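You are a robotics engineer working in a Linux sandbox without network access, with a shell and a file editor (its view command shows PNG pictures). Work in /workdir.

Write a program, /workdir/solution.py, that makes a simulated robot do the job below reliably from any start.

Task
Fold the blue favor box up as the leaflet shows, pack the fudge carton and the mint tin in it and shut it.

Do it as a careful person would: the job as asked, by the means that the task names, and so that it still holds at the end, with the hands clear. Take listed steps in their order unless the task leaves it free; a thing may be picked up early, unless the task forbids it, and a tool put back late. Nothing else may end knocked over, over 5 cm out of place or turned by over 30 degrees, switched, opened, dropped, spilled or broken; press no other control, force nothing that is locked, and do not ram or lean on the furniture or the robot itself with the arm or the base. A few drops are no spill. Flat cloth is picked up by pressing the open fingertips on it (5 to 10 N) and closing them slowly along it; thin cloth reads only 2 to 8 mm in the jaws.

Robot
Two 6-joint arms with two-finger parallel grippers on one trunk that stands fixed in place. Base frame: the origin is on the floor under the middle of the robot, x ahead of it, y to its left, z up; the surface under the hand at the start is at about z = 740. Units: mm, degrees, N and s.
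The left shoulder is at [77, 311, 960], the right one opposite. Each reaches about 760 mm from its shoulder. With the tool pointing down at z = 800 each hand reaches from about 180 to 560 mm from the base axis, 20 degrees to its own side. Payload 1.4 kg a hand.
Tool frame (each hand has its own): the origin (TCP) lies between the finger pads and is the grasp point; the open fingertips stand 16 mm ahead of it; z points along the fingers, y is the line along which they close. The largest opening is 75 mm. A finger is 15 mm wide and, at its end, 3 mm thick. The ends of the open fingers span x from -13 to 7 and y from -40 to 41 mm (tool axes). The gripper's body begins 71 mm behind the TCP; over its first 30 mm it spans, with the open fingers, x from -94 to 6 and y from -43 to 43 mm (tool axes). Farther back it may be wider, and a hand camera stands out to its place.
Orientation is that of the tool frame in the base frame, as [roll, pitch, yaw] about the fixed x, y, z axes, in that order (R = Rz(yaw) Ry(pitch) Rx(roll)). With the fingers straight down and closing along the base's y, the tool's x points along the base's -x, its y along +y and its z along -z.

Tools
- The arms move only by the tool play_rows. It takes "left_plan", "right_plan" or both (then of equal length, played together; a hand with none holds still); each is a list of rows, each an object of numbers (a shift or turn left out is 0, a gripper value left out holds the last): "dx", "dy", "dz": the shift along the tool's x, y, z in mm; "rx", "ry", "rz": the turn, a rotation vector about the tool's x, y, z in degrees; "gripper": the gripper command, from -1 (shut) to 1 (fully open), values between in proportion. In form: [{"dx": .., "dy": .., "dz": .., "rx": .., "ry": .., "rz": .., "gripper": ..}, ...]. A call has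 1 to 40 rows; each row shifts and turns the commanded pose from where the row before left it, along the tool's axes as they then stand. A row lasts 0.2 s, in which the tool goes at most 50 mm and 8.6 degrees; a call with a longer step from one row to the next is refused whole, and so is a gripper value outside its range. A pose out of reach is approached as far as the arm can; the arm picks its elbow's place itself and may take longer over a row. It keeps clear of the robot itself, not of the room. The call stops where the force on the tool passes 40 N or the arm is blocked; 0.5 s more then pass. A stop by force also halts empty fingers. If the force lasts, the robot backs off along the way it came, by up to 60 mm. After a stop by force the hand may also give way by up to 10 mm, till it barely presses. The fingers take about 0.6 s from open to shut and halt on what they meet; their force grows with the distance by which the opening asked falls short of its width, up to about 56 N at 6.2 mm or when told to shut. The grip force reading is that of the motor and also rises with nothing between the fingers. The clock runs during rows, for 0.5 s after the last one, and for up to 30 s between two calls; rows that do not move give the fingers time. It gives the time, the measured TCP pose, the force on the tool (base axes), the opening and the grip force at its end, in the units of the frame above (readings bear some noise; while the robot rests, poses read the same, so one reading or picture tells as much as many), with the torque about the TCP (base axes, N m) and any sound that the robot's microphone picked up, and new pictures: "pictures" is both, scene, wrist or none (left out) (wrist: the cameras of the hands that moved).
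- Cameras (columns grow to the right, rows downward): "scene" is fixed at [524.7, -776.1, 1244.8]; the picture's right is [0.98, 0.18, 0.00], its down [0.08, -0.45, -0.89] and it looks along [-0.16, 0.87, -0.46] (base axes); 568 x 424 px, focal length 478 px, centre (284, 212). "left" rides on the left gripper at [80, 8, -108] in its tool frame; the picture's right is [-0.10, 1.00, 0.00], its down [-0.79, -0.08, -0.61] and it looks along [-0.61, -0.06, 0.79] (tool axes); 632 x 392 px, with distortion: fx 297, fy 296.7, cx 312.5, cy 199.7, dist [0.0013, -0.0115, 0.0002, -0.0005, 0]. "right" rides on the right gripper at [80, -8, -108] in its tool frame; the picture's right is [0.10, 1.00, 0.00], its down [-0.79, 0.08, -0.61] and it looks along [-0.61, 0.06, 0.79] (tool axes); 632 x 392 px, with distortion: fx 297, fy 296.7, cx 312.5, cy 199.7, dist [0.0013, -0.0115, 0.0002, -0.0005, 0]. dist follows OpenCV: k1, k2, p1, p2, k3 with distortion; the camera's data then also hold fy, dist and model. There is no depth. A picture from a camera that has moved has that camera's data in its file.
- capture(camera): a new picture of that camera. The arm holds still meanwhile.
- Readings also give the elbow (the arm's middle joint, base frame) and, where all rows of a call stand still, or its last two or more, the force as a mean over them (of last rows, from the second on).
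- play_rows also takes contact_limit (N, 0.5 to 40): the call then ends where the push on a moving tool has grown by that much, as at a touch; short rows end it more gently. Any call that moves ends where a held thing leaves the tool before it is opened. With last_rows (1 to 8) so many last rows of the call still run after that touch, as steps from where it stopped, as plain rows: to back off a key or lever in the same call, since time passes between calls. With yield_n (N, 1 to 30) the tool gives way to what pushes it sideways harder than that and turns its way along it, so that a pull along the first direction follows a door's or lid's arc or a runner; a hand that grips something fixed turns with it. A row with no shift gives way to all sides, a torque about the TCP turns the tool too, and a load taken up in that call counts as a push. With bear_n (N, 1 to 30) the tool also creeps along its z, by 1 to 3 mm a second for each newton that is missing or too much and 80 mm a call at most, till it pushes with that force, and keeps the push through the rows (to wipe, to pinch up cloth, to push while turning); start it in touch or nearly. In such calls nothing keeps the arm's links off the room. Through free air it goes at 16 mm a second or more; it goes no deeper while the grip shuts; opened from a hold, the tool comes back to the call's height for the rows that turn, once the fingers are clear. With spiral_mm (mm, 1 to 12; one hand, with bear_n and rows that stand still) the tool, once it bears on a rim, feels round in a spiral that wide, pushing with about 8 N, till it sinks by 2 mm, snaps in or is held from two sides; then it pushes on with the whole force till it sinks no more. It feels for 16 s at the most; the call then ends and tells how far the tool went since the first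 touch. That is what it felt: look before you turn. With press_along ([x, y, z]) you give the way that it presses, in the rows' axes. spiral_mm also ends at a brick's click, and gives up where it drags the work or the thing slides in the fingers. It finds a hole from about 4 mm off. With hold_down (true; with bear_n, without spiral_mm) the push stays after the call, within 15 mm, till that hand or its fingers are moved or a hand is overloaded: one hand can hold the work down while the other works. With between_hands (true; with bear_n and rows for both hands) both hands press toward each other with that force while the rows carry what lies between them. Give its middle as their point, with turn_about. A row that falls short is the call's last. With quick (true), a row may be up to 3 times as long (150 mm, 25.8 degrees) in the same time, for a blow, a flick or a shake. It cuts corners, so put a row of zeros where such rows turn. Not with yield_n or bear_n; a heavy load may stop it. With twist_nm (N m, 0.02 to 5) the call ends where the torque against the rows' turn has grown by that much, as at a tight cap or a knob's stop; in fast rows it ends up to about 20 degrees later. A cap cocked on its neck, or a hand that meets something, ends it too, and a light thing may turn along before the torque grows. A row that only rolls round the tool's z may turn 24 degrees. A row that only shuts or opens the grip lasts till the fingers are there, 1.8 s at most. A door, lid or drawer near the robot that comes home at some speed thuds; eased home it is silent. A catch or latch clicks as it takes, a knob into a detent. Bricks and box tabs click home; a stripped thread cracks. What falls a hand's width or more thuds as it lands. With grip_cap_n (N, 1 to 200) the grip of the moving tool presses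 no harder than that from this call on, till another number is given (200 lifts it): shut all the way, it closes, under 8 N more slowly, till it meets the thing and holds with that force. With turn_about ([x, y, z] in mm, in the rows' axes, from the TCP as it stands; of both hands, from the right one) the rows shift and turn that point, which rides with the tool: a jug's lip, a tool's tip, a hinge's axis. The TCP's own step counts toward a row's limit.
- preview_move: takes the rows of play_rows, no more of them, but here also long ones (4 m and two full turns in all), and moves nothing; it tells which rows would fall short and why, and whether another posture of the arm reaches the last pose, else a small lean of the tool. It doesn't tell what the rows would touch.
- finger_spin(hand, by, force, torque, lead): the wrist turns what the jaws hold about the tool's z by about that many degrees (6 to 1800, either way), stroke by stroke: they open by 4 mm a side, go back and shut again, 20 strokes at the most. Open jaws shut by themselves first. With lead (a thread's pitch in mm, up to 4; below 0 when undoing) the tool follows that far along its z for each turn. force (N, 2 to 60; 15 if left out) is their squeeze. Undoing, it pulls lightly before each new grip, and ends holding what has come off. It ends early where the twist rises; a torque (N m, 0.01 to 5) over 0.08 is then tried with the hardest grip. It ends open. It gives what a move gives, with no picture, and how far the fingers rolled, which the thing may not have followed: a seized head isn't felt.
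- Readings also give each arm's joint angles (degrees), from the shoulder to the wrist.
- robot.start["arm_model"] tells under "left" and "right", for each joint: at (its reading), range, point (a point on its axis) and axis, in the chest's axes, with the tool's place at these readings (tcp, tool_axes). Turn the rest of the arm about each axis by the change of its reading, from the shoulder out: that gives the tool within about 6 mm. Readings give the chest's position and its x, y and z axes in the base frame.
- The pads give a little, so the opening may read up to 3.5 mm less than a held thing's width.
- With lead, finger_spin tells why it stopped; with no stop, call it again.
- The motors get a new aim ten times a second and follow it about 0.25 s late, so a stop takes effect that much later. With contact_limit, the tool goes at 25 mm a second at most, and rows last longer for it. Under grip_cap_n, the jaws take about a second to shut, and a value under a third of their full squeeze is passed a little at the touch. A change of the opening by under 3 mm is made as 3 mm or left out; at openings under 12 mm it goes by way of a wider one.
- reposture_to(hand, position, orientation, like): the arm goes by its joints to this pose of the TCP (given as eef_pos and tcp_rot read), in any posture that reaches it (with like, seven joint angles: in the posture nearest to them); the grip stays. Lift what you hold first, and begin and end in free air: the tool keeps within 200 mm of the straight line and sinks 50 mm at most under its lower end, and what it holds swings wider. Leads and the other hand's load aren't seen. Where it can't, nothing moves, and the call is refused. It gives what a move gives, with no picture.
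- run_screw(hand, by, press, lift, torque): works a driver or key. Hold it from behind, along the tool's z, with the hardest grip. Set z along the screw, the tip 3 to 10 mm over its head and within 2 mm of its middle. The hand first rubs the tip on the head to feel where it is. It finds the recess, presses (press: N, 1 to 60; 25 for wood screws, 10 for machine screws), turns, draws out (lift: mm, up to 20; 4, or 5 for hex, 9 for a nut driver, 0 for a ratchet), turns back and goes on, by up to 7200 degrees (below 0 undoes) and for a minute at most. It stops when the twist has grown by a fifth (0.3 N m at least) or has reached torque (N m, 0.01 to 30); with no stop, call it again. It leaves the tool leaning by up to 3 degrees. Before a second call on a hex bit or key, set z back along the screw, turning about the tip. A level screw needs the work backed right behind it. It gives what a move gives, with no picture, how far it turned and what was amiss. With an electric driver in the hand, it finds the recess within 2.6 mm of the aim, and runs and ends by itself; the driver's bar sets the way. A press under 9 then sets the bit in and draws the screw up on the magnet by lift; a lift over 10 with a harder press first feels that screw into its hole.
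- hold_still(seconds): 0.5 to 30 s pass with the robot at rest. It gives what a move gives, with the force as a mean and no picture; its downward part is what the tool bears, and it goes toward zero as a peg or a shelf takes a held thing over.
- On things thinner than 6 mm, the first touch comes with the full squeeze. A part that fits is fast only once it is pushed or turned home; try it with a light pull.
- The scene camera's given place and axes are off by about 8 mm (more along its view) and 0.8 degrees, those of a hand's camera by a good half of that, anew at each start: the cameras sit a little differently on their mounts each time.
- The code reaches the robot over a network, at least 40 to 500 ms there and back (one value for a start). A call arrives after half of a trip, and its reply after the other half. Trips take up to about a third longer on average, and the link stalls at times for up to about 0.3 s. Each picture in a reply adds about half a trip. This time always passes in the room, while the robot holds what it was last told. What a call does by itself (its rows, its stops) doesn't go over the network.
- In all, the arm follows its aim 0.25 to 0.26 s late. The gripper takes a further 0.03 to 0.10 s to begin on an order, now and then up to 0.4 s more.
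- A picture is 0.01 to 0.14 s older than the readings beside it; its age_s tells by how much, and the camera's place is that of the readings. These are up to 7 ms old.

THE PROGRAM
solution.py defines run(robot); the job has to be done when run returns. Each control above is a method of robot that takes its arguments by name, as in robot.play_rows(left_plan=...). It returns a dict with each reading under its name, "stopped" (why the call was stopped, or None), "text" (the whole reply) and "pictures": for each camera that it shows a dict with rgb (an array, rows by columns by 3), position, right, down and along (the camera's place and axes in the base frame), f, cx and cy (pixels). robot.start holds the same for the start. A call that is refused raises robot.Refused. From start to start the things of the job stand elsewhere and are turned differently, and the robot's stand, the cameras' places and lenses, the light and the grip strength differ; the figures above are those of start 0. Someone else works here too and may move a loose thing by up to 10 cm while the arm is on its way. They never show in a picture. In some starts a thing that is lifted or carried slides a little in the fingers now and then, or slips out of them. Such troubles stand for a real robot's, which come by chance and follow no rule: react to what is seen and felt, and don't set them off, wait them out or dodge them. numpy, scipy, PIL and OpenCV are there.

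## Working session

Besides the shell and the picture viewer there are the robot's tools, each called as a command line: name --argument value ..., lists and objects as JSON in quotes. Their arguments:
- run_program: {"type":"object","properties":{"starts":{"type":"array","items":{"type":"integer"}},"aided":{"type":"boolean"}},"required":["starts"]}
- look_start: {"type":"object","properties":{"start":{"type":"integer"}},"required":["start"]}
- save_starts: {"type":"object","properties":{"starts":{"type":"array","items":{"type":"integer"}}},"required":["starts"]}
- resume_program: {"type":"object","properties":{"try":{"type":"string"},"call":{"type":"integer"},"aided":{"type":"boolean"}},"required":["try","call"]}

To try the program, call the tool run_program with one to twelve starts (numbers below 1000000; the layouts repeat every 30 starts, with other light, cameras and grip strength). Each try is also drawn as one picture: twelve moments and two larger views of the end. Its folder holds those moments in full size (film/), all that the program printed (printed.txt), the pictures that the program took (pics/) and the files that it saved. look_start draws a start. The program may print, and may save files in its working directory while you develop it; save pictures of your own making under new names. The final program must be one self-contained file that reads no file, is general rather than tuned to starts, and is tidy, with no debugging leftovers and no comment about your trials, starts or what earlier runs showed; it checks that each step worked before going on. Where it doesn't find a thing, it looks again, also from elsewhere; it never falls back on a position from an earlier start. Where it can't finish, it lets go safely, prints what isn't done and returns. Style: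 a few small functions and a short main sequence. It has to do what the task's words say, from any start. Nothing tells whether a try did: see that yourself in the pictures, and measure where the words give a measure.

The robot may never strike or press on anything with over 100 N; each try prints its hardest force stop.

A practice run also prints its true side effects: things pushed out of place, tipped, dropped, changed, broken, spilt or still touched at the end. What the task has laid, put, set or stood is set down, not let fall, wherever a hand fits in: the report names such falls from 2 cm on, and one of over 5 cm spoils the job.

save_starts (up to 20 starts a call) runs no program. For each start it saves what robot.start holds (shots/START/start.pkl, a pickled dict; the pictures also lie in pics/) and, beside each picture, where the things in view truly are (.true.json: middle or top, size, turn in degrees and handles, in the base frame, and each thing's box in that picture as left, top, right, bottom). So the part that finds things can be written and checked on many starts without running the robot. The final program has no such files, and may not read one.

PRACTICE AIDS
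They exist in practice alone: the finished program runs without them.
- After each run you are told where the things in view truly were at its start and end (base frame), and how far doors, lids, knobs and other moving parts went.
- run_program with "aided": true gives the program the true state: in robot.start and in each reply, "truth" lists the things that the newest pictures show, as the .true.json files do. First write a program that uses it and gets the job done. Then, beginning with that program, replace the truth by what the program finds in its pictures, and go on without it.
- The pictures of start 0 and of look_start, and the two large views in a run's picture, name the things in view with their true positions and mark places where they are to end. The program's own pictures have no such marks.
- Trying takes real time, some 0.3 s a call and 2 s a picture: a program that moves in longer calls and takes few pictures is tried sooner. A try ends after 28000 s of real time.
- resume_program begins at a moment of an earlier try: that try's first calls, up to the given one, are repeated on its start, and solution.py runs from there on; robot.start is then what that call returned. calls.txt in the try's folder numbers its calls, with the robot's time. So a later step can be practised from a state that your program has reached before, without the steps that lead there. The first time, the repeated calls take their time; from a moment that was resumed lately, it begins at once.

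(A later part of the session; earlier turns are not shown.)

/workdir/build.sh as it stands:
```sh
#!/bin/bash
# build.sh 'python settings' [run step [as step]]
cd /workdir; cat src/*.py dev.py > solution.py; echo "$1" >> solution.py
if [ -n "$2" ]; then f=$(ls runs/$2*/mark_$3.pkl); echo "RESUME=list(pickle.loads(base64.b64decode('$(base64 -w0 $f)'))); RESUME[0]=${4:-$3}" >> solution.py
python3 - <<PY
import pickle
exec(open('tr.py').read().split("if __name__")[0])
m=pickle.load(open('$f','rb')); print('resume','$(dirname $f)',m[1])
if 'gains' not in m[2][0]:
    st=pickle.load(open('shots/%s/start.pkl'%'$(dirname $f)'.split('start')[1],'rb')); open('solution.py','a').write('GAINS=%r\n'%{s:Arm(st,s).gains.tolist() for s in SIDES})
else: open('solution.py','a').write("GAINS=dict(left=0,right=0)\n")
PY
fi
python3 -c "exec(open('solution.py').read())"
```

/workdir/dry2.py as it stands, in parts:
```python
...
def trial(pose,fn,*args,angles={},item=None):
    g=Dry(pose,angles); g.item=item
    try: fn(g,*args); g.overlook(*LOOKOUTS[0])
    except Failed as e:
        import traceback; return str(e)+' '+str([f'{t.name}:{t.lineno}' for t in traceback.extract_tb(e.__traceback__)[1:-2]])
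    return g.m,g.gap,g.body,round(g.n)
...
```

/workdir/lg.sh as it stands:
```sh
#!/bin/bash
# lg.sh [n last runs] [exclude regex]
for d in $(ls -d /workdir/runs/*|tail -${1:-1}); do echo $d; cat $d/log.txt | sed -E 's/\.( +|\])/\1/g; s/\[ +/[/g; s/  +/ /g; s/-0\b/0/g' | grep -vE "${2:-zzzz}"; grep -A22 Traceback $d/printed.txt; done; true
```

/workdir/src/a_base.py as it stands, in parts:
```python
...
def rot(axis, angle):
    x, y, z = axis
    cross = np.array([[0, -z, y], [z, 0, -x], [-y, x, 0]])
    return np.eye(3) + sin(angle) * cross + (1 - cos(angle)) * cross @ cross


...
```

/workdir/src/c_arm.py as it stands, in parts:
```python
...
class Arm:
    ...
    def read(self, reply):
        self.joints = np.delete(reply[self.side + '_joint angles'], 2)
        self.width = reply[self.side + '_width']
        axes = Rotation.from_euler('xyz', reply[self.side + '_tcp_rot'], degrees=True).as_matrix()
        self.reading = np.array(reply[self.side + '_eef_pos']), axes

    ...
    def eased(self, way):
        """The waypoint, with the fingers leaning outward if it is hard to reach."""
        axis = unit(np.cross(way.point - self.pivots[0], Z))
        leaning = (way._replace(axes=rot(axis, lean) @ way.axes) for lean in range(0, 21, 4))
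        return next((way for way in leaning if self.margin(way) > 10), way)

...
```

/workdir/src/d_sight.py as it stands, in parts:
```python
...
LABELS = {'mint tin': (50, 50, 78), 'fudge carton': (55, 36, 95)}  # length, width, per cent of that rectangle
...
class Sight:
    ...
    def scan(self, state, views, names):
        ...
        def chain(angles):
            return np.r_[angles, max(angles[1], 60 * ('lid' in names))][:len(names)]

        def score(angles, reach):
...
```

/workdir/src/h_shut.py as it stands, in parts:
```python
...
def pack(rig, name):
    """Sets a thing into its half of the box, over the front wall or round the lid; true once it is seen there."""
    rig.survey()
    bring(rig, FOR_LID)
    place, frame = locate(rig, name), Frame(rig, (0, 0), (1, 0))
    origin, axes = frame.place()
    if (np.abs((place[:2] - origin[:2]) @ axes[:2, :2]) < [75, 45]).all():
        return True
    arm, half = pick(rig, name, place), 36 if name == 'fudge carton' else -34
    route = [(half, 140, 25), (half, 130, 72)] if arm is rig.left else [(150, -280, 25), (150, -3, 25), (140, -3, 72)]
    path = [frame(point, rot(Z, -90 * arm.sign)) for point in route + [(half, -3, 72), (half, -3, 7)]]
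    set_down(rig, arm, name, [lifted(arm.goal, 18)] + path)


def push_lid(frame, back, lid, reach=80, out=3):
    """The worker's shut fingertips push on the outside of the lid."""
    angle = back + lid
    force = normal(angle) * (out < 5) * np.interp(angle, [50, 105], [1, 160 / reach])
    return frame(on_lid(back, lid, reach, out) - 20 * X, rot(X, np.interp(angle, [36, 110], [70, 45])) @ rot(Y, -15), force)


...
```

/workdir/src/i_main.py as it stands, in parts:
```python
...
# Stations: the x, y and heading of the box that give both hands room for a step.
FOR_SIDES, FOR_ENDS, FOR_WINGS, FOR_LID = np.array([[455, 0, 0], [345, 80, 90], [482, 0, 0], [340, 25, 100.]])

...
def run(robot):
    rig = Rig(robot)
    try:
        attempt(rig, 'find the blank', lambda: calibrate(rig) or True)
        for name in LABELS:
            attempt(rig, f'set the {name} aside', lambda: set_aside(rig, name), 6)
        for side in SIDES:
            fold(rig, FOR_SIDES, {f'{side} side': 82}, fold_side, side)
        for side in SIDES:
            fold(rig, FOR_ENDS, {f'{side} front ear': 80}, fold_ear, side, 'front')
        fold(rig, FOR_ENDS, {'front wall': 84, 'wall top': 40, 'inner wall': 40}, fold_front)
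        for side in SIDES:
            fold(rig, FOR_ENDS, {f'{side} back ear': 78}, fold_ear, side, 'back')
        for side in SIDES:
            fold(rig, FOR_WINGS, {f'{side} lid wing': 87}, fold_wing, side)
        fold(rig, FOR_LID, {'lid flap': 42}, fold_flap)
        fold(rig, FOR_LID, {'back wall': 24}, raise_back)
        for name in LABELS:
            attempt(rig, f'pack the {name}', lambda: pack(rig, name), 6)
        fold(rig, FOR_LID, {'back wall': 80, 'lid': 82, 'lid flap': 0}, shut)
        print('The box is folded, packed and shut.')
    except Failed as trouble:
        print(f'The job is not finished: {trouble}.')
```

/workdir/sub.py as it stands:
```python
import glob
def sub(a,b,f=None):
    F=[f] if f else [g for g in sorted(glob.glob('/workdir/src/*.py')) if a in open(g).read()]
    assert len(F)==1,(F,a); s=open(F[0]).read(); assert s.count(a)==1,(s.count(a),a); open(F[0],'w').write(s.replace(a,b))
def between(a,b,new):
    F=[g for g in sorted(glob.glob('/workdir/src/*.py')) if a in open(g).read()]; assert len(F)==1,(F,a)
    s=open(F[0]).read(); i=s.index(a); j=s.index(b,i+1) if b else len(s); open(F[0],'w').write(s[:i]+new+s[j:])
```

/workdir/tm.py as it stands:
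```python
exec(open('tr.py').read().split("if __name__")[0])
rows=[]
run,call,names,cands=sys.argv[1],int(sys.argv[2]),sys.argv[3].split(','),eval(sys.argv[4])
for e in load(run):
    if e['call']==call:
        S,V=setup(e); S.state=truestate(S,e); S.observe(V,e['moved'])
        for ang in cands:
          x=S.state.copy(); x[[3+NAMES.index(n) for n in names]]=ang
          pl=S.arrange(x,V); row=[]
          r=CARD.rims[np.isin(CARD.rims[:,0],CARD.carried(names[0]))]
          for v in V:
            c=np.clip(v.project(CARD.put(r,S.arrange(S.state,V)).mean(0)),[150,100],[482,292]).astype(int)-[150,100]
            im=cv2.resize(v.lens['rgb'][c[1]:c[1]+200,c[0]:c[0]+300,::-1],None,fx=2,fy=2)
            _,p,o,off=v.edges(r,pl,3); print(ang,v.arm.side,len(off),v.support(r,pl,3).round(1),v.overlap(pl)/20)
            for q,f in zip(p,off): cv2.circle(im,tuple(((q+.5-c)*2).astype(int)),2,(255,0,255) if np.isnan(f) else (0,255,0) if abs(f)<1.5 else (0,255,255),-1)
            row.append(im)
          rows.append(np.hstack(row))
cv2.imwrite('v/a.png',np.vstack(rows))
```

```bash
cd /workdir; ./lg.sh 1 | sed -E 's/ (wt|iw)=[0-9-]+\/[0-9]+//g' | tail -70
```

```text
/workdir/runs/086_start22
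== 17 fold the back wall and the lid and the lid flap call 525 t 0
 #527 step lr ok 0.85 [346 38 98] err [-9 3 0] bw=28/33 lid=7/0 lf=54/57 4s
 528 lower_lid:4 l[-7 104 74] d[-7 0 -1] w0 fw=90 wt=85 iw=94 bw=33 lf=57 ls=89 lfe=90 lbe=88 llw=96 rs=91 rfe=90 rbe=89 rlw=92
 #529 lower_lid l ok 0.55 [346 38 98] err [-9 3 0] bw=28/33 lid=7/0 0s
 530 lower_lid:6 r[-20 -224 51] d[0 -1 -3] w0
 532 lower_lid:8 l[0 105 62] d[0 1 0] w0 r[-19 -124 55] d[1 -1 1] w0
 533 lower_lid:9 l[1 104 50] d[1 0 -6] w0 wt=87 iw=92
 534 lower_lid:12 r[-21 -30 132] d[-1 2 4] w0 bw=75 lid=6
 535 lower_lid:12 r[-23 17 127] d[-3 1 -3] w0 bw=90 lid=14
 536 lower_lid:12 r[-24 42 115] d[-4 -2 -5] w0 lid=34
 537 lower_lid:12 r[-25 62 96] d[-5 -2 -5] w0 lid=55
 539 lower_lid:13 r[-23 62 98] d[-3 -2 -3] w0
 540 lower_lid:14 l[2 166 66] d[2 1 -4] w0 lid=53 lbe=90
 541 lower_lid:15 l[2 166 110] d[2 1 -5] w0 r[-22 69 91] d[-2 0 -2] w0 lid=60
 544 lower_lid:16 r[-19 45 83] d[1 1 1] w0 lid=56
 546 tuck_flap:14 l[0 102 117] d[0 2 0] w46
 547 tuck_flap:15 l[1 100 95] d[1 2 1] w46 lid=61
 548 tuck_flap:16 r[0 -27 45] d[0 -5 1] w0
 550 tuck_flap:17 r[1 -4 43] d[1 -1 -1] w0
 551 tuck_flap:19 l[1 96 86] d[1 1 -4] w46 r[1 -1 43] d[1 2 -1] w0 lid=65 lf=70
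 552 tuck_flap:19 l[1 87 85] d[1 -1 -1] w46 r[2 -1 43] d[2 2 -1] w0 lid=63 lf=91
 553 tuck_flap:19 l[1 82 83] d[1 -2 0] w46 r[2 -1 43] d[2 2 -1] w0 lf=105
 554 tuck_flap:19 l[1 83 73] d[1 -3 0] w46 r[2 0 43] d[2 3 -1] w0 lid=70 lf=108
 555 tuck_flap:19 l[1 87 65] d[1 -2 -1] w46 r[2 0 43] d[2 3 -1] w0 lid=75 lf=105
 556 tuck_flap:21 l[2 88 66] d[2 0 4] w47 r[2 0 43] d[2 3 -1] w0 lf=100
 557 tuck_flap:21 l[2 90 60] d[2 -4 1] w52 r[2 -1 43] d[2 2 -1] w0 lid=84 lf=95
 558 tuck_flap:21 l[2 90 52] d[2 -4 -1] w52 r[2 -1 43] d[2 2 -1] w0 lid=92 lf=88
 560 tuck_flap:23 r[6 -64 120] d[6 -4 0] w0
 561 tuck_flap:24 l[-3 93 108] d[2 1 -2] w52
 #563 step lr ok 0.86 [348 41 96] err [-9 2 -1] bw=99/90 lid=79/93 lf=83/87 4s
 #566 carry l ok 0.66 [348 41 96] err [-9 2 -1] bw=98/90 lid=80/93 rbe=95/90 0s
 #575 bring lr FAIL 0.14 [214 90 109] err [-109 -67 88] bw=98/88 lid=80/96 rbe=95/90 3s
 #577 bring lr FAIL 0.00 [134 165 121] err [-187 44 100] bw=98/88 lid=80/96 rbe=95/90 3s
 #579 bring lr FAIL 0.13 [310 252 95] err [-13 -13 3] bw=98/88 lid=80/96 rbe=95/90 3s
 #581 bring lr FAIL 0.21 [459 244 91] err [7 -12 0] bw=98/88 lid=80/96 rbe=95/90 3s
 #583 bring lr FAIL 0.17 [439 125 86] err [-51 11 -14] bw=98/88 lid=80/96 rbe=95/90 3s
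 TROUBLE #583 the box is not to be seen ['step:1220', 'bring:856']
END call 589 t 1393.0 pics 9
```

```bash
cd /workdir; python3 tm.py 086 563 "back wall,lid,lid flap" "[(90,90,88),(99,79,83)]"
```

```text
(90, 90, 88) left 42 5.4 499.05
(90, 90, 88) right 44 13.7 379.45
(99, 79, 83) left 79 19.2 506.0
(99, 79, 83) right 58 18.0 376.55
```

View /workdir/v/a.png

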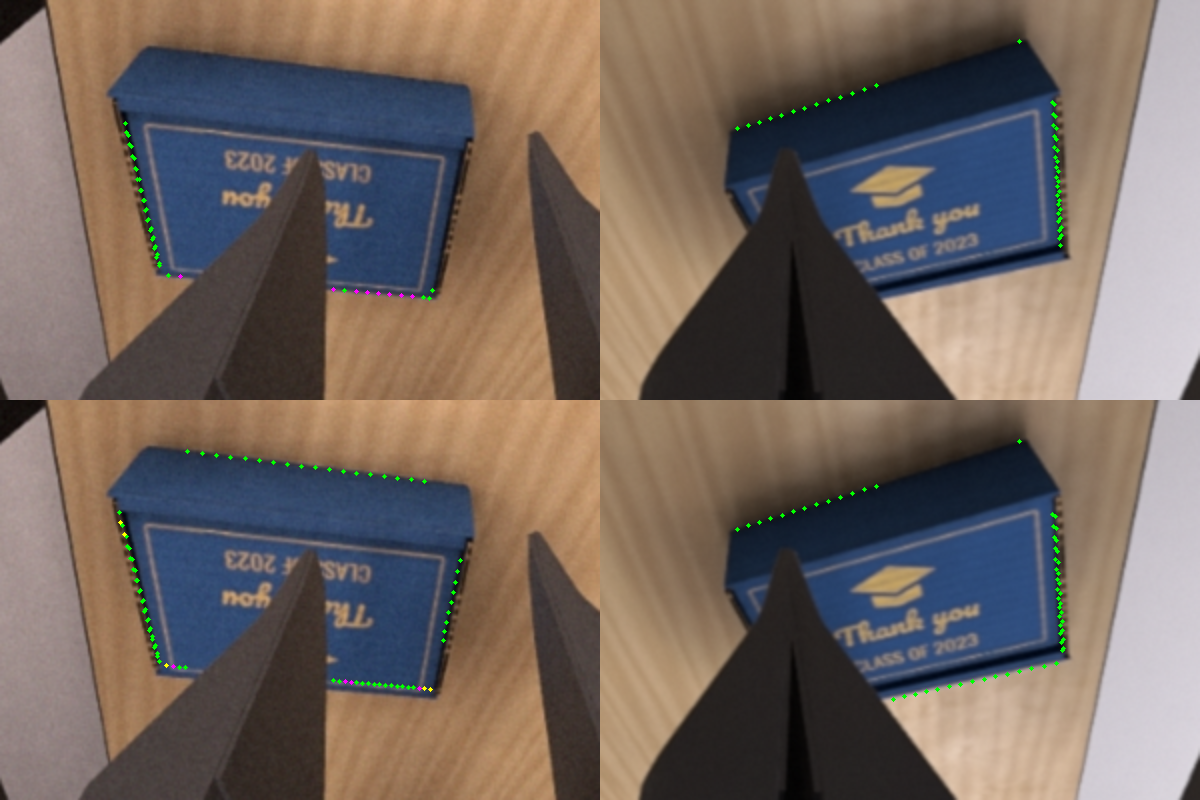

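```bash
cd /workdir; python3 - <<'E'
from sub import *
sub('''            return np.r_[angles, max(angles[1], 60 * ('lid' in names))][:len(names)]
''','''            first = min(angles[0], 91) if 'wall' in names[0] else angles[0]  # the ears stop the end walls
            return np.array([first, angles[1], max(angles[1], 60 * ('lid' in names))])[:len(names)]
''')
sub("{'back wall': 80, 'lid': 82, 'lid flap': 0}","{'back wall': 80, 'lid': 78, 'lid flap': 0}")
E
python3 - <<'E'
exec(open('/workdir/dry2.py').read().split("if __name__")[0])
for d in ((0,0,0),(30,0,0),(-30,0,0),(0,30,0),(0,-30,0),(0,0,10),(0,0,-10),(0,50,0),(50,0,0)): print(d,trial(FOR_LID+d,shut,angles={'back wall':33}), trial(FOR_LID+d,raise_back)[:3])
E
cat tsc.py | head -30
```

```text
(0, 0, 0) ((16, 'right', 5, 'lower_lid:65'), (19, 'tuck_flap:95', 10, 2), (33, 'left', 'lower_lid:71'), 81) ((20, 'left', 4, 'hold:21'), (70, 'raise_back:27', 22, 17), (57, 'left', 'hold:24'))
(30, 0, 0) ((16, 'right', 5, 'lower_lid:65'), (19, 'tuck_flap:95', 10, 2), (63, 'left', 'lower_lid:71'), 81) ((19, 'right', 4, 'hold:21'), (83, 'raise_back:27', 23, 17), (76, 'left', 'hold:24'))
(-30, 0, 0) ((16, 'right', 5, 'lower_lid:65'), (19, 'tuck_flap:95', 10, 2), (3, 'left', 'lower_lid:71'), 81) ((19, 'left', 4, 'hold:21'), (59, 'raise_back:27', 22, 17), (30, 'right', 'raise_back:22'))
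(0, 30, 0) ((16, 'right', 5, 'lower_lid:65'), (20, 'tuck_flap:95', 10, 2), (36, 'left', 'lower_lid:61'), 81) ((20, 'left', 4, 'hold:21'), (59, 'raise_back:27', 22, 17), (60, 'right', 'raise_back:22'))
(0, -30, 0) ((12, 'right', 4, 'lower_lid:63'), (24, 'tuck_flap:95', 10, 2), (29, 'left', 'lower_lid:71'), 81) ((19, 'left', 4, 'hold:21'), (78, 'hold:21', 5, 5), (55, 'left', 'hold:24'))
(0, 0, 10) the right hand cannot reach [ 418. -248.  794.] ['shut:105', 'lower_lid:63', 'travel:59'] ((18, 'right', 4, 'hold:21'), (89, 'hold:21', 5, 5), (41, 'left', 'hold:24'))
(0, 0, -10) ((16, 'right', 5, 'lower_lid:65'), (17, 'tuck_flap:95', 10, 11), (18, 'right', 'lower_lid:69'), 81) ((19, 'left', 4, 'hold:21'), (47, 'raise_back:27', 22, 17), (13, 'right', 'raise_back:22'))
(0, 50, 0) ((16, 'right', 5, 'lower_lid:65'), (20, 'tuck_flap:95', 10, 2), (34, 'left', 'lower_lid:71'), 81) ((20, 'left', 4, 'hold:21'), (50, 'raise_back:27', 22, 17), (60, 'right', 'raise_back:22'))
(50, 0, 0) ((16, 'right', 5, 'lower_lid:65'), (19, 'tuck_flap:95', 10, 2), (83, 'left', 'lower_lid:66'), 81) ((18, 'right', 4, 'hold:21'), (89, 'raise_back:27', 15, 6), (89, 'left', 'hold:24'))
exec(open('tr.py').read().split("if __name__")[0])
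import multiprocessing as mp
def job(a):
    run,k,miss=a; e=load(run)[k]; out=[]
    for names in SETS:
        if not all(n in e['truth'] for n in names): continue
        S,V=setup(e); t=truestate(S,e); S.state=t.copy()
        for n in names: S[n]=0 if t[3+NAMES.index(n)]>40 else 60*(len(names)==1)
        ok=S.observe(V,e['moved'],names); T=np.array([t[3+NAMES.index(n)] for n in names]); G=np.array([S[n] for n in names])
        if len(names)==3: T,G=[np.array([q[0],q[1]+q[2]]) for q in (T,G)]
        out.append((run,e['call'],names[0],ok,T,G,np.sqrt(np.diag(S.covariance))[3+NAMES.index(names[0])].round(1)))
    return out
SETS=[['front wall','wall top','inner wall'],['back wall','lid'],['left side'],['right front ear'],['left back ear'],['right lid wing']]
if __name__=='__main__':
    runs=sys.argv[1].split(',')
    for miss in eval(sys.argv[2]):
        J=[(r,k,miss) for r in runs for k,e in enumerate(load(r)) if e['folded']]
        R=sum(mp.Pool().map(job,J),[]); print('miss',miss,len(R),'median',np.median([np.abs(T-G).max() for *_,T,G,_ in R]))
        print({n[0]:np.percentile([r[6] for r in R if r[2]==n[0]],[50,90]).tolist() for n in SETS})
        for r in R:
            if np.abs(r[4]-r[5]).max()>6 or not r[3]: print('  ',*r)
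```

```bash
cd /workdir; nproc; cat > t12.py <<'E'
exec(open('dry2.py').read().split("if __name__")[0])
import multiprocessing as mp
def job(a):
    st=np.array(a[:3],float); out={}
    src=open('src/h_shut.py').read().replace('rot(Y, -15)',f'rot(Y, {a[3]})'); exec(src,globals())
    for f,an in((fold_flap,{}),(raise_back,{}),(shut,{'back wall':33})):
        R=[trial(st+d,f,angles=an) for d in ((16,0,6),(-16,0,-6),(0,-16,6),(-11,11,6))]
        out[f.__name__]=[min(-9 if isinstance(r,str) else r[k][0] for r in R) for k in range(3)]
    return a,out
for r in mp.Pool().map(job,[(x,y,t,l) for x in (350,365) for y in (35,) for t in (95,100) for l in (-15,-22)]): print(*r)
E
time python3 t12.py
```

```text
2
(350, 35, 95, -15) {'fold_flap': [15, 27, 48], 'raise_back': [19, 38, 2], 'shut': [16, 16, 3]}
(350, 35, 95, -22) {'fold_flap': [15, 27, 48], 'raise_back': [19, 38, 2], 'shut': [15, 16, -10]}
(350, 35, 100, -15) {'fold_flap': [11, 25, 47], 'raise_back': [17, 49, 25], 'shut': [9, 18, 8]}
(350, 35, 100, -22) {'fold_flap': [11, 25, 47], 'raise_back': [17, 49, 25], 'shut': [15, 18, 4]}
(365, 35, 95, -15) {'fold_flap': [12, 28, 57], 'raise_back': [18, 47, 17], 'shut': [16, 17, 18]}
(365, 35, 95, -22) {'fold_flap': [12, 28, 57], 'raise_back': [18, 47, 17], 'shut': [15, 17, 5]}
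(365, 35, 100, -15) {'fold_flap': [11, 24, 56], 'raise_back': [14, 55, 40], 'shut': [9, 18, 23]}
(365, 35, 100, -22) {'fold_flap': [11, 24, 56], 'raise_back': [14, 55, 40], 'shut': [15, 18, 17]}
real	0m11.883s
user	0m23.064s
sys	0m0.350s
```

```bash
cd /workdir; python3 - <<'E'
from sub import *
sub("[(150, -280, 25), (150, -3, 25), (140, -3, 72)]","[(155, -280, 25), (155, -110, 25), (130, -30, 72)]")
sub("[340, 25, 100.]","[362, 35, 98.]")
s=open('src/h_shut.py').read().replace('rot(Y, -15)','rot(Y, -17)'); open('src/h_shut.py','w').write(s)
sub("for lean in range(0, 21, 4))","for lean in range(0, 29, 4))")
E
python3 - <<'E'
exec(open('/workdir/dry2.py').read().split("if __name__")[0])
for d in ((0,0,0),(15,0,5.9),(-15,0,-5.9),(11,11,-5.9),(0,-15,5.9)):
    print(d,[r if isinstance(r,str) else [x[0] for x in r[:3]] for r in [trial(FOR_LID+d,pack,n,item=(380,y,0)) for n in LABELS for y in (415,-415)]+[trial(FOR_LID+d,shut,angles={'back wall':a,'lid':b}) for a,b in((33,0),(50,42))]])
print(trial(FOR_WINGS,bring,FOR_LID,angles={'left side':88,'right side':88}))
E
./build.sh "VERB=0; KEEP=1"
```

```text
(0, 0, 0) [[19, 101, 105], [19, 101, 115], [19, 101, 111], [14, 100, 111], [16, 19, 49], [19, 19, 49]]
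(15, 0, 5.9) [[19, 101, 104], [17, 101, 115], [16, 101, 111], [10, 99, 111], [16, 18, 54], [17, 18, 54]]
(-15, 0, -5.9) [[19, 101, 107], [15, 101, 115], [19, 101, 111], [9, 97, 111], [16, 18, 28], [19, 18, 29]]
(11, 11, -5.9) [[19, 97, 115], [16, 97, 115], [19, 97, 111], [9, 95, 111], [16, 18, 52], [19, 18, 52]]
(0, -15, 5.9) [[18, 101, 98], [14, 100, 115], [17, 101, 111], [10, 97, 111], [14, 24, 36], [17, 24, 36]]
((5, 'left', 6, 'carry:169'), (97, 'overlook:107', 5, 5), (102, 'left', 'carry:169'), 52)
```

run_program --starts '[1,2,3]' --aided true

```text
start 1: the program ran to its end; ended at 247 s after 126 calls; force stops 0; side effects: none; picture: runs/087_start1/film.png
truly, at the start (base frame, mm): blue favor box middle [307.0, 9.0, 741.0], turned 163.0 degrees; fudge carton middle [498.0, 347.0, 749.0], turned 131.0 degrees; blue favor box inside top [306.0, 8.0, 743.0], turned 163.0 degrees; mint tin middle [530.0, -217.0, 749.0], turned -54.0 degrees; red plug middle [390.0, -795.0, 747.0], turned -90.0 degrees; blue favor box lid flap middle [235.0, -227.0, 741.0], turned to -0.0 degrees (shut 90.0, open 0.0); blue favor box left lid wing middle [353.0, -185.0, 741.0], turned to 0.0 degrees (shut 90.0, open 0.0); blue favor box lid middle [258.0, -153.0, 741.0], turned to 0.0 degrees (shut 90.0, open 0.0); blue favor box inner wall middle [349.0, 148.0, 741.0], turned to -0.0 degrees (shut 90.0, open 0.0); blue favor box right front ear middle [225.0, 126.0, 741.0], turned to -0.0 degrees (shut 90.0, open 0.0); blue favor box wall top middle [340.0, 121.0, 741.0], turned to -0.0 degrees (shut 90.0, open 0.0); blue favor box left back ear middle [389.0, -106.0, 741.0], turned to 0.0 degrees (shut 90.0, open 0.0)
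truly, at the end (base frame, mm): blue favor box middle [307.0, 9.0, 741.0], turned 163.0 degrees; fudge carton middle [340.0, 414.0, 749.0], turned -180.0 degrees; blue favor box inside top [306.0, 8.0, 743.0], turned 163.0 degrees; mint tin middle [343.0, -411.0, 749.0], turned -64.0 degrees; blue favor box back wall middle [282.0, -74.0, 741.0], turned to -0.0 degrees (shut 90.0, open 0.0); blue favor box lid middle [258.0, -153.0, 741.0], turned to 0.0 degrees (shut 90.0, open 0.0); blue favor box right back ear middle [174.0, -41.0, 741.0], turned to 0.0 degrees (shut 90.0, open 0.0); blue favor box left back ear middle [389.0, -106.0, 741.0], turned to 0.0 degrees (shut 90.0, open 0.0); blue favor box right lid wing middle [161.0, -126.0, 741.0], turned to 0.0 degrees (shut 90.0, open 0.0); blue favor box right side middle [199.0, 42.0, 741.0], turned to -0.0 degrees (shut 90.0, open 0.0); blue favor box left lid wing middle [353.0, -185.0, 741.0], turned to 0.0 degrees (shut 90.0, open 0.0); blue favor box left side middle [414.0, -23.0, 741.0], turned to -0.0 degrees (shut 90.0, open 0.0); blue favor box lid flap middle [235.0, -227.0, 741.0], turned to -0.0 degrees (shut 90.0, open 0.0); blue favor box front wall middle [332.0, 93.0, 741.0], turned to -0.0 degrees (shut 90.0, open 0.0); blue favor box inner wall middle [349.0, 148.0, 741.0], turned to -0.0 degrees (shut 90.0, open 0.0); blue favor box wall top middle [340.0, 121.0, 741.0], turned to -0.0 degrees (shut 90.0, open 0.0)
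truly, parts that move: blue favor box lid flap turns from 90 (shut) to 0 (open) degrees: -0 at the start, -0 to -0 on the way, -0 at the end; blue favor box left lid wing turns from 90 (shut) to 0 (open) degrees: 0 at the start, 0 to 0 on the way, 0 at the end; blue favor box lid turns from 90 (shut) to 0 (open) degrees: 0 at the start, 0 to 0 on the way, 0 at the end; blue favor box inner wall turns from 90 (shut) to 0 (open) degrees: -0 at the start, -0 to -0 on the way, -0 at the end; blue favor box right front ear turns from 90 (shut) to 0 (open) degrees: -0 at the start, -0 to -0 on the way, -0 at the end; blue favor box wall top turns from 90 (shut) to 0 (open) degrees: -0 at the start, -0 to -0 on the way, -0 at the end; blue favor box left back ear turns from 90 (shut) to 0 (open) degrees: 0 at the start, 0 to 0 on the way, 0 at the end; blue favor box front wall turns from 90 (shut) to 0 (open) degrees: -0 at the start, -0 to -0 on the way, -0 at the end
Trouble while trying to fold the left side: a hand could not follow its path
Trouble while trying to fold the left side: a hand could not follow its path
Trouble while trying to fold the left side: a hand could not follow its path
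Trouble while trying to fold the left side: a hand could not follow its path
Trouble while trying to fold the left side: a hand could not follow its path
Trouble while trying to fold the left side: a hand could not follow its path
The job is not finished: could not fold the left side.

start 2: the program ran to its end; ended at 1153 s after 531 calls; force stops 0; side effects: none; picture: runs/087_start2/film.png
truly, at the start (base frame, mm): blue favor box middle [390.0, -116.0, 741.0], turned -52.0 degrees; fudge carton middle [298.0, 129.0, 749.0], turned 153.0 degrees; blue favor box inside top [391.0, -115.0, 743.0], turned -52.0 degrees; mint tin middle [475.0, -373.0, 749.0], turned -26.0 degrees; blue favor box inner wall middle [277.0, -206.0, 741.0], turned to -0.0 degrees (shut 90.0, open 0.0); blue favor box wall top middle [299.0, -188.0, 741.0], turned to -0.0 degrees (shut 90.0, open 0.0); blue favor box right front ear middle [391.0, -258.0, 741.0], turned to -0.0 degrees (shut 90.0, open 0.0); blue favor box front wall middle [321.0, -170.0, 741.0], turned to -0.0 degrees (shut 90.0, open 0.0); blue favor box right side middle [460.0, -204.0, 741.0], turned to -0.0 degrees (shut 90.0, open 0.0); blue favor box left front ear middle [252.0, -83.0, 741.0], turned to -0.0 degrees (shut 90.0, open 0.0); blue favor box left side middle [320.0, -28.0, 741.0], turned to -0.0 degrees (shut 90.0, open 0.0); blue favor box right back ear middle [527.0, -150.0, 741.0], turned to 0.0 degrees (shut 90.0, open 0.0); blue favor box back wall middle [458.0, -62.0, 741.0], turned to -0.0 degrees (shut 90.0, open 0.0); blue favor box left back ear middle [388.0, 26.0, 741.0], turned to 0.0 degrees (shut 90.0, open 0.0); blue favor box left lid wing middle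 [462.0, 70.0, 741.0], turned to 0.0 degrees (shut 90.0, open 0.0); blue favor box lid middle [522.0, -11.0, 741.0], turned to -0.0 degrees (shut 90.0, open 0.0)
truly, at the end (base frame, mm): blue favor box middle [358.0, 70.0, 742.0], turned -176.0 degrees; fudge carton middle [330.0, 410.0, 749.0], turned -180.0 degrees; blue favor box inside top [358.0, 69.0, 743.0], turned -176.0 degrees; blue favor box inner wall middle [353.0, 144.0, 804.0], turned to 63.2 degrees (shut 90.0, open 0.0); blue favor box wall top middle [351.0, 163.0, 786.0], turned to 25.9 degrees (shut 90.0, open 0.0); blue favor box front wall middle [352.0, 147.0, 762.0], turned to 53.0 degrees (shut 90.0, open 0.0); blue favor box right front ear middle [296.0, 125.0, 768.0], turned to 88.7 degrees (shut 90.0, open 0.0); blue favor box left front ear middle [412.0, 133.0, 768.0], turned to 88.3 degrees (shut 90.0, open 0.0); blue favor box back wall middle [363.0, -17.0, 742.0], turned to -0.1 degrees (shut 90.0, open 0.0); blue favor box left side middle [445.0, 76.0, 767.0], turned to 88.2 degrees (shut 90.0, open 0.0); blue favor box left back ear middle [466.0, -4.0, 767.0], turned to -34.2 degrees (shut 90.0, open 0.0); blue favor box lid middle [369.0, -99.0, 742.0], turned to 0.1 degrees (shut 90.0, open 0.0); blue favor box right lid wing middle [269.0, -108.0, 742.0], turned to 0.2 degrees (shut 90.0, open 0.0); blue favor box left lid wing middle [470.0, -95.0, 742.0], turned to 0.3 degrees (shut 90.0, open 0.0); blue favor box lid flap middle [374.0, -176.0, 742.0], turned to 0.2 degrees (shut 90.0, open 0.0); leaflet middle [768.0, -83.0, 873.0], turned -107.0 degrees
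truly, parts that move: blue favor box inner wall turns from 90 (shut) to 0 (open) degrees: -0 at the start, -1.2 to 110.6 on the way, 63.2 at the end; blue favor box wall top turns from 90 (shut) to 0 (open) degrees: -0 at the start, -1.2 to 97 on the way, 25.9 at the end; blue favor box right front ear turns from 90 (shut) to 0 (open) degrees: -0 at the start, -36.5 to 150.6 on the way, 88.7 at the end; blue favor box front wall turns from 90 (shut) to 0 (open) degrees: -0 at the start, -0 to 92.3 on the way, 53 at the end; blue favor box right side turns from 90 (shut) to 0 (open) degrees: -0 at the start, -0 to 148.9 on the way, 88.5 at the end; blue favor box left front ear turns from 90 (shut) to 0 (open) degrees: -0 at the start, -32.3 to 150.5 on the way, 88.3 at the end; blue favor box left side turns from 90 (shut) to 0 (open) degrees: -0 at the start, -0 to 147.8 on the way, 88.2 at the end; blue favor box right back ear turns from 90 (shut) to 0 (open) degrees: 0 at the start, -36.4 to 0.3 on the way, -16.7 at the end
The job is not finished: could not fold the front wall and the wall top and the inner wall.

start 3: the program ran to its end; ended at 1110 s after 530 calls; force stops 1, the hardest at 40 N; side effects: none; picture: runs/087_start3/film.png
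truly, at the start (base frame, mm): blue favor box middle [499.0, 109.0, 741.0], turned -162.0 degrees; fudge carton middle [491.0, 451.0, 749.0], turned 168.0 degrees; blue favor box inside top [500.0, 108.0, 743.0], turned -162.0 degrees; mint tin middle [437.0, -222.0, 749.0], turned 112.0 degrees; blue favor box right front ear middle [366.0, 159.0, 741.0], turned to -0.0 degrees (shut 90.0, open 0.0); blue favor box inner wall middle [455.0, 247.0, 741.0], turned to -0.0 degrees (shut 90.0, open 0.0); blue favor box wall top middle [464.0, 220.0, 741.0], turned to -0.0 degrees (shut 90.0, open 0.0); blue favor box front wall middle [473.0, 192.0, 741.0], turned to -0.0 degrees (shut 90.0, open 0.0); blue favor box right side middle [393.0, 75.0, 741.0], turned to -0.0 degrees (shut 90.0, open 0.0); blue favor box right back ear middle [419.0, -7.0, 741.0], turned to 0.0 degrees (shut 90.0, open 0.0); blue favor box right lid wing middle [456.0, -85.0, 741.0], turned to 0.0 degrees (shut 90.0, open 0.0); blue favor box left front ear middle [580.0, 227.0, 741.0], turned to -0.0 degrees (shut 90.0, open 0.0); blue favor box back wall middle [526.0, 26.0, 741.0], turned to -0.0 degrees (shut 90.0, open 0.0); blue favor box left side middle [606.0, 143.0, 741.0], turned to -0.0 degrees (shut 90.0, open 0.0); blue favor box lid middle [551.0, -52.0, 741.0], turned to -0.0 degrees (shut 90.0, open 0.0); blue favor box lid flap middle [574.0, -126.0, 741.0], turned to 0.0 degrees (shut 90.0, open 0.0)
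truly, at the end (base frame, mm): blue favor box middle [357.0, 93.0, 742.0], turned -172.0 degrees; fudge carton middle [491.0, 451.0, 749.0], turned 168.0 degrees; blue favor box inside top [357.0, 91.0, 743.0], turned -172.0 degrees; mint tin middle [385.0, -415.0, 749.0], turned 93.0 degrees; blue favor box inner wall middle [347.0, 169.0, 811.0], turned to 19.3 degrees (shut 90.0, open 0.0); blue favor box wall top middle [345.0, 182.0, 787.0], turned to 46.8 degrees (shut 90.0, open 0.0); blue favor box front wall middle [347.0, 168.0, 763.0], turned to 54.9 degrees (shut 90.0, open 0.0); blue favor box left front ear middle [417.0, 156.0, 775.0], turned to 97.2 degrees (shut 90.0, open 0.0); blue favor box right front ear middle [292.0, 143.0, 768.0], turned to 88.9 degrees (shut 90.0, open 0.0); blue favor box back wall middle [369.0, 6.0, 742.0], turned to 0.0 degrees (shut 90.0, open 0.0); blue favor box right back ear middle [275.0, -5.0, 767.0], turned to -14.3 degrees (shut 90.0, open 0.0); blue favor box right side middle [271.0, 81.0, 767.0], turned to 88.3 degrees (shut 90.0, open 0.0); blue favor box left back ear middle [469.0, 21.0, 763.0], turned to -13.0 degrees (shut 90.0, open 0.0); blue favor box left side middle [451.0, 105.0, 766.0], turned to 70.7 degrees (shut 90.0, open 0.0); blue favor box lid middle [379.0, -75.0, 742.0], turned to -0.0 degrees (shut 90.0, open 0.0); blue favor box left lid wing middle [480.0, -65.0, 742.0], turned to 0.2 degrees (shut 90.0, open 0.0)
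truly, parts that move: blue favor box right front ear turns from 90 (shut) to 0 (open) degrees: -0 at the start, -31.8 to 150 on the way, 88.9 at the end; blue favor box inner wall turns from 90 (shut) to 0 (open) degrees: -0 at the start, -1.3 to 36 on the way, 19.3 at the end; blue favor box wall top turns from 90 (shut) to 0 (open) degrees: -0 at the start, -0 to 85.1 on the way, 46.8 at the end; blue favor box front wall turns from 90 (shut) to 0 (open) degrees: -0 at the start, -0.1 to 96.4 on the way, 54.9 at the end; blue favor box right side turns from 90 (shut) to 0 (open) degrees: -0 at the start, -0 to 147.7 on the way, 88.3 at the end; blue favor box right back ear turns from 90 (shut) to 0 (open) degrees: 0 at the start, -31.7 to 0.3 on the way, -14.3 at the end; blue favor box right lid wing turns from 90 (shut) to 0 (open) degrees: 0 at the start, 0 to 0.6 on the way, 0.3 at the end; blue favor box left front ear turns from 90 (shut) to 0 (open) degrees: -0 at the start, -27.9 to 165.2 on the way, 97.2 at the end
Trouble while trying to set the mint tin aside: the mint tin is not in the right hand
Trouble while trying to fold the left side: a hand could not follow its path
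Trouble while trying to fold the left side: a hand could not follow its path
Trouble while trying to fold the front wall and the wall top and the inner wall: stopped in row 5 (left hand): the force on the tool passed its limit at 40 N (the readings are from after the stop); the commanded pose is now the measured one
The job is not finished: could not fold the front wall and the wall top and the inner wall.
```

```bash
cd /workdir; ./lg.sh 3 | cut -c1-200 | awk '!s[$0]++' | head -150
```

```text
/workdir/runs/087_start1
== 1 find the blank call 0 t 0
 #10 calibrate r FAIL 0.00 [301 8 73] err [-6 -1 0] 2s
== 2 set the mint tin aside call 10 t 18
== 3 set the fudge carton aside call 37 t 80
== 4 fold the left side call 60 t 126
 #62 step lr ok 0.92 [300 8 73] err [-7 -1 0] ls=0/0 1s
 ! right hand out of reach, approached as far as the arm can: row 3 (row 3: the arm would meet the robot's body; short by 10.0 mm and 0.0 degrees)
 TROUBLE #65 a hand could not follow its path ['step:1221', 'bring:856', 'drag:818', '_move:1285', 'move:590']
 ! right hand out of reach, approached as far as the arm can: row 1 (row 1: the arm would meet the robot's body; short by 4.0 mm and 1.0 degrees)
 #73 step lr ok 0.92 [301 8 73] err [-6 -1 0] ls=1/0 1s
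 ! right hand out of reach, approached as far as the arm can: row 2 (row 2: the arm would meet the robot's body; short by 5.0 mm and 0.0 degrees)
 TROUBLE #76 a hand could not follow its path ['step:1221', 'bring:856', 'drag:818', '_move:1285', 'move:590']
 #84 step lr ok 0.91 [299 7 73] err [-8 -2 0] ls=0/0 2s
 ! right hand out of reach, approached as far as the arm can: row 3 (row 3: the arm would meet the robot's body; short by 12.0 mm and 0.0 degrees)
 TROUBLE #87 a hand could not follow its path ['step:1221', 'bring:856', 'drag:818', '_move:1285', 'move:590']
 ! right hand out of reach, approached as far as the arm can: row 1 (row 1: the arm would meet the robot's body; short by 3.0 mm and 1.0 degrees)
 #95 step lr ok 0.90 [299 8 73] err [-8 -1 0] ls=1/0 1s
 TROUBLE #98 a hand could not follow its path ['step:1221', 'bring:856', 'drag:818', '_move:1285', 'move:590']
 ! right hand out of reach, approached as far as the arm can: row 1 (row 1: the arm would meet the robot's body; short by 5.0 mm and 1.0 degrees)
 #106 step lr ok 0.90 [298 7 73] err [-9 -2 0] ls=0/0 1s
 TROUBLE #109 a hand could not follow its path ['step:1221', 'bring:856', 'drag:818', '_move:1285', 'move:590']
 #117 step lr ok 0.91 [299 9 73] err [-8 0 0] ls=1/0 1s
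 ! right hand out of reach, approached as far as the arm can: row 2 (row 2: the arm would meet the robot's body; short by 6.0 mm and 0.0 degrees)
 TROUBLE #120 a hand could not follow its path ['step:1221', 'bring:856', 'drag:818', '_move:1285', 'move:590']
END call 126 t 246.5 pics 30
/workdir/runs/087_start2
== 2 set the mint tin aside call 10 t 17
== 3 set the fudge carton aside call 33 t 66
== 4 fold the left side call 54 t 108
 #56 step lr ok 0.93 [386 -117 218] err [-4 -1 0] ls=0/0 1s
 #125 step lr ok 0.88 [459 1 358] err [-4 -2 0] ls=86/88 1s
== 5 fold the right side call 125 t 287
 #127 step lr ok 0.84 [457 0 358] err [-6 -3 0] rs=0/0 1s
 #161 step lr ok 0.89 [457 1 358] err [-6 -2 0] rs=88/88 1s
== 6 fold the left front ear call 161 t 366
 #163 step lr ok 0.91 [458 2 358] err [-5 -1 0] lfe=-15/-15 1s
 #203 step lr ok 0.80 [346 82 449] err [-5 -1 -1] lfe=89/89 1s
== 7 fold the right front ear call 203 t 473
 #205 step lr ok 0.80 [346 82 449] err [-5 -1 -1] rfe=-17/-17 1s
 #221 step lr ok 0.85 [345 84 449] err [-4 -1 -1] rfe=90/89 1s
== 8 fold the front wall and the wall top and the inner wall call 221 t 526
 #223 step lr ok 0.85 [345 83 449] err [-4 -2 -1] fw=0/0 wt=1/0 iw=0/0 4s
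 #255 step lr ok 0.91 [343 84 452] err [-5 -2 0] fw=25/25 wt=6/10 iw=6/1 4s
 #305 step lr ok 0.81 [350 94 454] err [-4 -1 -1] fw=52/52 wt=31/46 iw=27/10 4s
 #355 step lr ok 0.82 [348 104 458] err [-4 -2 -1] fw=53/53 wt=32/46 iw=27/10 4s
 #373 roll_front l ok 0.40 [343 81 451] err [-7 1 -4] wt=33/46 iw=22/10 ls=88/73 lbe=-26/-15 rs=94/89 0s
 #417 step lr ok 0.77 [339 133 454] err [-4 -1 0] fw=52/53 wt=48/57 iw=49/37 3s
 #435 roll_front l ok 0.47 [341 81 451] err [-9 0 -4] wt=52/63 iw=52/40 ls=86/77 lbe=-33/-21 0s
 ! stop stopped in row 6 (left hand): the held thing left the tool; the commanded pose is now the measured one
 ! stop stopped in row 5 (left hand): the held thing left the tool; the commanded pose is now the measured one
 #479 step lr ok 0.85 [350 71 452] err [-5 -1 -1] fw=54/53 wt=21/23 iw=20/21 4s
END call 531 t 1153.3 pics 72
/workdir/runs/087_start3
 TROUBLE #24 the mint tin is not in the right hand ['<lambda>:1231', 'set_aside:790', 'pick:756']
== 3 set the fudge carton aside call 53 t 102
== 4 fold the left side call 59 t 115
 #61 step lr ok 0.94 [489 113 108] err [-10 4 0] ls=0/0 1s
 ! left hand out of reach, approached as far as the arm can: row 13 (row 13: the arm would meet the other arm; short by 4.0 mm and 0.0 degrees)
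 TROUBLE #64 a hand could not follow its path ['step:1221', 'bring:856', 'drag:818', '_move:1285', 'move:590']
 ! left hand out of reach, approached as far as the arm can: row 1 (row 1: the arm would meet the other arm; short by 10.0 mm and 2.0 degrees)
 ! right hand out of reach, approached as far as the arm can: row 1 (row 1: the arm would meet the other arm; short by 9.0 mm and 2.0 degrees)
 #72 step lr ok 0.93 [430 79 107] err [-9 3 0] ls=0/0 1s
 ! left hand out of reach, approached as far as the arm can: row 9 (row 9: the arm would meet the other arm; short by 6.0 mm and 0.0 degrees)
 TROUBLE #75 a hand could not follow its path ['step:1221', 'bring:856', 'drag:818', '_move:1285', 'move:590']
 ! left hand out of reach, approached as far as the arm can: row 1 (row 1: the arm would meet the other arm; short by 12.0 mm and 2.0 degrees)
 #83 step lr ok 0.94 [420 72 107] err [-9 4 0] ls=1/0 1s
 #135 step lr ok 0.87 [452 -11 0] err [-11 2 0] ls=87/87 1s
== 5 fold the right side call 135 t 284
 #137 step lr ok 0.82 [451 -11 1] err [-12 2 1] rs=0/0 1s
 #171 step lr ok 0.89 [452 -10 0] err [-11 4 0] rs=88/88 2s
== 6 fold the left front ear call 171 t 362
 #173 step lr ok 0.89 [450 -9 0] err [-13 5 0] lfe=-12/-13 1s
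 #213 step lr ok 0.82 [348 83 89] err [-11 2 0] lfe=89/90 1s
== 7 fold the right front ear call 213 t 468
 #215 step lr ok 0.83 [348 83 89] err [-11 2 0] rfe=-18/-15 1s
 #217 step lr ok 0.85 [348 84 89] err [-11 3 0] rfe=-16/-15 1s
 #219 step lr ok 0.87 [348 85 89] err [-11 4 0] rfe=-14/-15 1s
 #235 step lr ok 0.86 [346 85 89] err [-12 3 0] rfe=90/89 1s
== 8 fold the front wall and the wall top and the inner wall call 235 t 530
 #237 step lr ok 0.86 [346 85 89] err [-12 3 0] fw=0/0 wt=0/0 iw=0/0 4s
 #269 step lr ok 0.81 [346 85 91] err [-10 2 0] fw=23/24 wt=9/15 iw=9/1 4s
 #319 step lr ok 0.79 [349 84 94] err [-11 4 1] fw=56/52 wt=25/44 iw=25/10 3s
 #369 step lr ok 0.77 [350 77 96] err [-11 3 0] fw=55/52 wt=26/44 iw=26/10 4s
 ! stop stopped in row 5 (left hand): the force on the tool passed its limit at 40 N (the readings are from after the stop); the commanded pose is now the measured one
 TROUBLE #424 stopped in row 5 (left hand): the force on the tool passed its limit at 40 N (the readings are from after the stop); the commanded pose is now the measured one ['step:1222', 'fold_front:
 #432 step lr ok 0.79 [343 80 92] err [-12 3 0] fw=53/54 wt=33/47 iw=33/19 lfe=91/96 3s
 #482 step lr ok 0.76 [347 85 95] err [-12 2 1] fw=54/54 wt=33/47 iw=34/19 4s
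END call 530 t 1109.8 pics 73
```

```bash
cd /workdir; ./build.sh "VERB=2; KEEP=1; STOP=8; TRIES=2; WATCH=('roll_front','pinch','lock_front','fold_front')" 087_start2 8; ./build.sh "VERB=2; KEEP=1; STOP=8; TRIES=2; WATCH=('roll_front','pinch','lock_front','fold_front')" 087_start2 8 >/dev/null
```

```text
resume runs/087_start2 221
```

resume_program --try "runs/087_start2" --call 221 --aided true

```text
start 2: the program ran to its end; ended at 688 s after 82 calls; force stops 0; side effects: none; picture: runs/088_start2/film.png
truly, at the start (base frame, mm): blue favor box middle [390.0, -116.0, 741.0], turned -52.0 degrees; fudge carton middle [298.0, 129.0, 749.0], turned 153.0 degrees; blue favor box inside top [391.0, -115.0, 743.0], turned -52.0 degrees; mint tin middle [475.0, -373.0, 749.0], turned -26.0 degrees; blue favor box inner wall middle [277.0, -206.0, 741.0], turned to -0.0 degrees (shut 90.0, open 0.0); blue favor box wall top middle [299.0, -188.0, 741.0], turned to -0.0 degrees (shut 90.0, open 0.0); blue favor box right front ear middle [391.0, -258.0, 741.0], turned to -0.0 degrees (shut 90.0, open 0.0); blue favor box front wall middle [321.0, -170.0, 741.0], turned to -0.0 degrees (shut 90.0, open 0.0); blue favor box right side middle [460.0, -204.0, 741.0], turned to -0.0 degrees (shut 90.0, open 0.0); blue favor box left front ear middle [252.0, -83.0, 741.0], turned to -0.0 degrees (shut 90.0, open 0.0); blue favor box left side middle [320.0, -28.0, 741.0], turned to -0.0 degrees (shut 90.0, open 0.0); blue favor box right back ear middle [527.0, -150.0, 741.0], turned to 0.0 degrees (shut 90.0, open 0.0); blue favor box back wall middle [458.0, -62.0, 741.0], turned to -0.0 degrees (shut 90.0, open 0.0); blue favor box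 left back ear middle [388.0, 26.0, 741.0], turned to 0.0 degrees (shut 90.0, open 0.0); blue favor box left lid wing middle [462.0, 70.0, 741.0], turned to 0.0 degrees (shut 90.0, open 0.0); blue favor box lid middle [522.0, -11.0, 741.0], turned to -0.0 degrees (shut 90.0, open 0.0)
truly, at the end (base frame, mm): blue favor box middle [343.0, 143.0, 741.0], turned -172.0 degrees; fudge carton middle [330.0, 410.0, 749.0], turned -180.0 degrees; blue favor box inside top [344.0, 141.0, 743.0], turned -172.0 degrees; blue favor box inner wall middle [334.0, 214.0, 802.0], turned to 59.2 degrees (shut 90.0, open 0.0); blue favor box wall top middle [331.0, 235.0, 786.0], turned to 35.8 degrees (shut 90.0, open 0.0); blue favor box left front ear middle [393.0, 209.0, 768.0], turned to 88.5 degrees (shut 90.0, open 0.0); blue favor box right front ear middle [278.0, 194.0, 768.0], turned to 88.9 degrees (shut 90.0, open 0.0); blue favor box back wall middle [355.0, 57.0, 742.0], turned to 0.0 degrees (shut 90.0, open 0.0); blue favor box front wall middle [333.0, 220.0, 762.0], turned to 52.7 degrees (shut 90.0, open 0.0); blue favor box left side middle [430.0, 155.0, 767.0], turned to 87.4 degrees (shut 90.0, open 0.0); blue favor box right side middle [257.0, 131.0, 767.0], turned to 87.6 degrees (shut 90.0, open 0.0); blue favor box lid middle [366.0, -25.0, 742.0], turned to -0.0 degrees (shut 90.0, open 0.0); blue favor box left back ear middle [449.0, 71.0, 767.0], turned to -15.6 degrees (shut 90.0, open 0.0); blue favor box right lid wing middle [266.0, -41.0, 742.0], turned to 0.3 degrees (shut 90.0, open 0.0); blue favor box left lid wing middle [466.0, -14.0, 742.0], turned to 0.4 degrees (shut 90.0, open 0.0); blue favor box lid flap middle [376.0, -101.0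, 741.0], turned to -0.0 degrees (shut 90.0, open 0.0)
truly, parts that move: blue favor box inner wall turns from 90 (shut) to 0 (open) degrees: -0 at the start, -1.6 to 104 on the way, 59.2 at the end; blue favor box wall top turns from 90 (shut) to 0 (open) degrees: -0 at the start, -0 to 64.6 on the way, 35.8 at the end; blue favor box right front ear turns from 90 (shut) to 0 (open) degrees: -0 at the start, -36.5 to 150.6 on the way, 88.9 at the end; blue favor box front wall turns from 90 (shut) to 0 (open) degrees: -0 at the start, -0 to 91.7 on the way, 52.7 at the end; blue favor box right side turns from 90 (shut) to 0 (open) degrees: -0 at the start, -0 to 148.9 on the way, 87.6 at the end; blue favor box left front ear turns from 90 (shut) to 0 (open) degrees: -0 at the start, -32.3 to 150.5 on the way, 88.5 at the end; blue favor box left side turns from 90 (shut) to 0 (open) degrees: -0 at the start, -0 to 147.8 on the way, 87.4 at the end; blue favor box right back ear turns from 90 (shut) to 0 (open) degrees: 0 at the start, -36.4 to 0.3 on the way, -17 at the end
The job is not finished: could not fold the front wall and the wall top and the inner wall.
```

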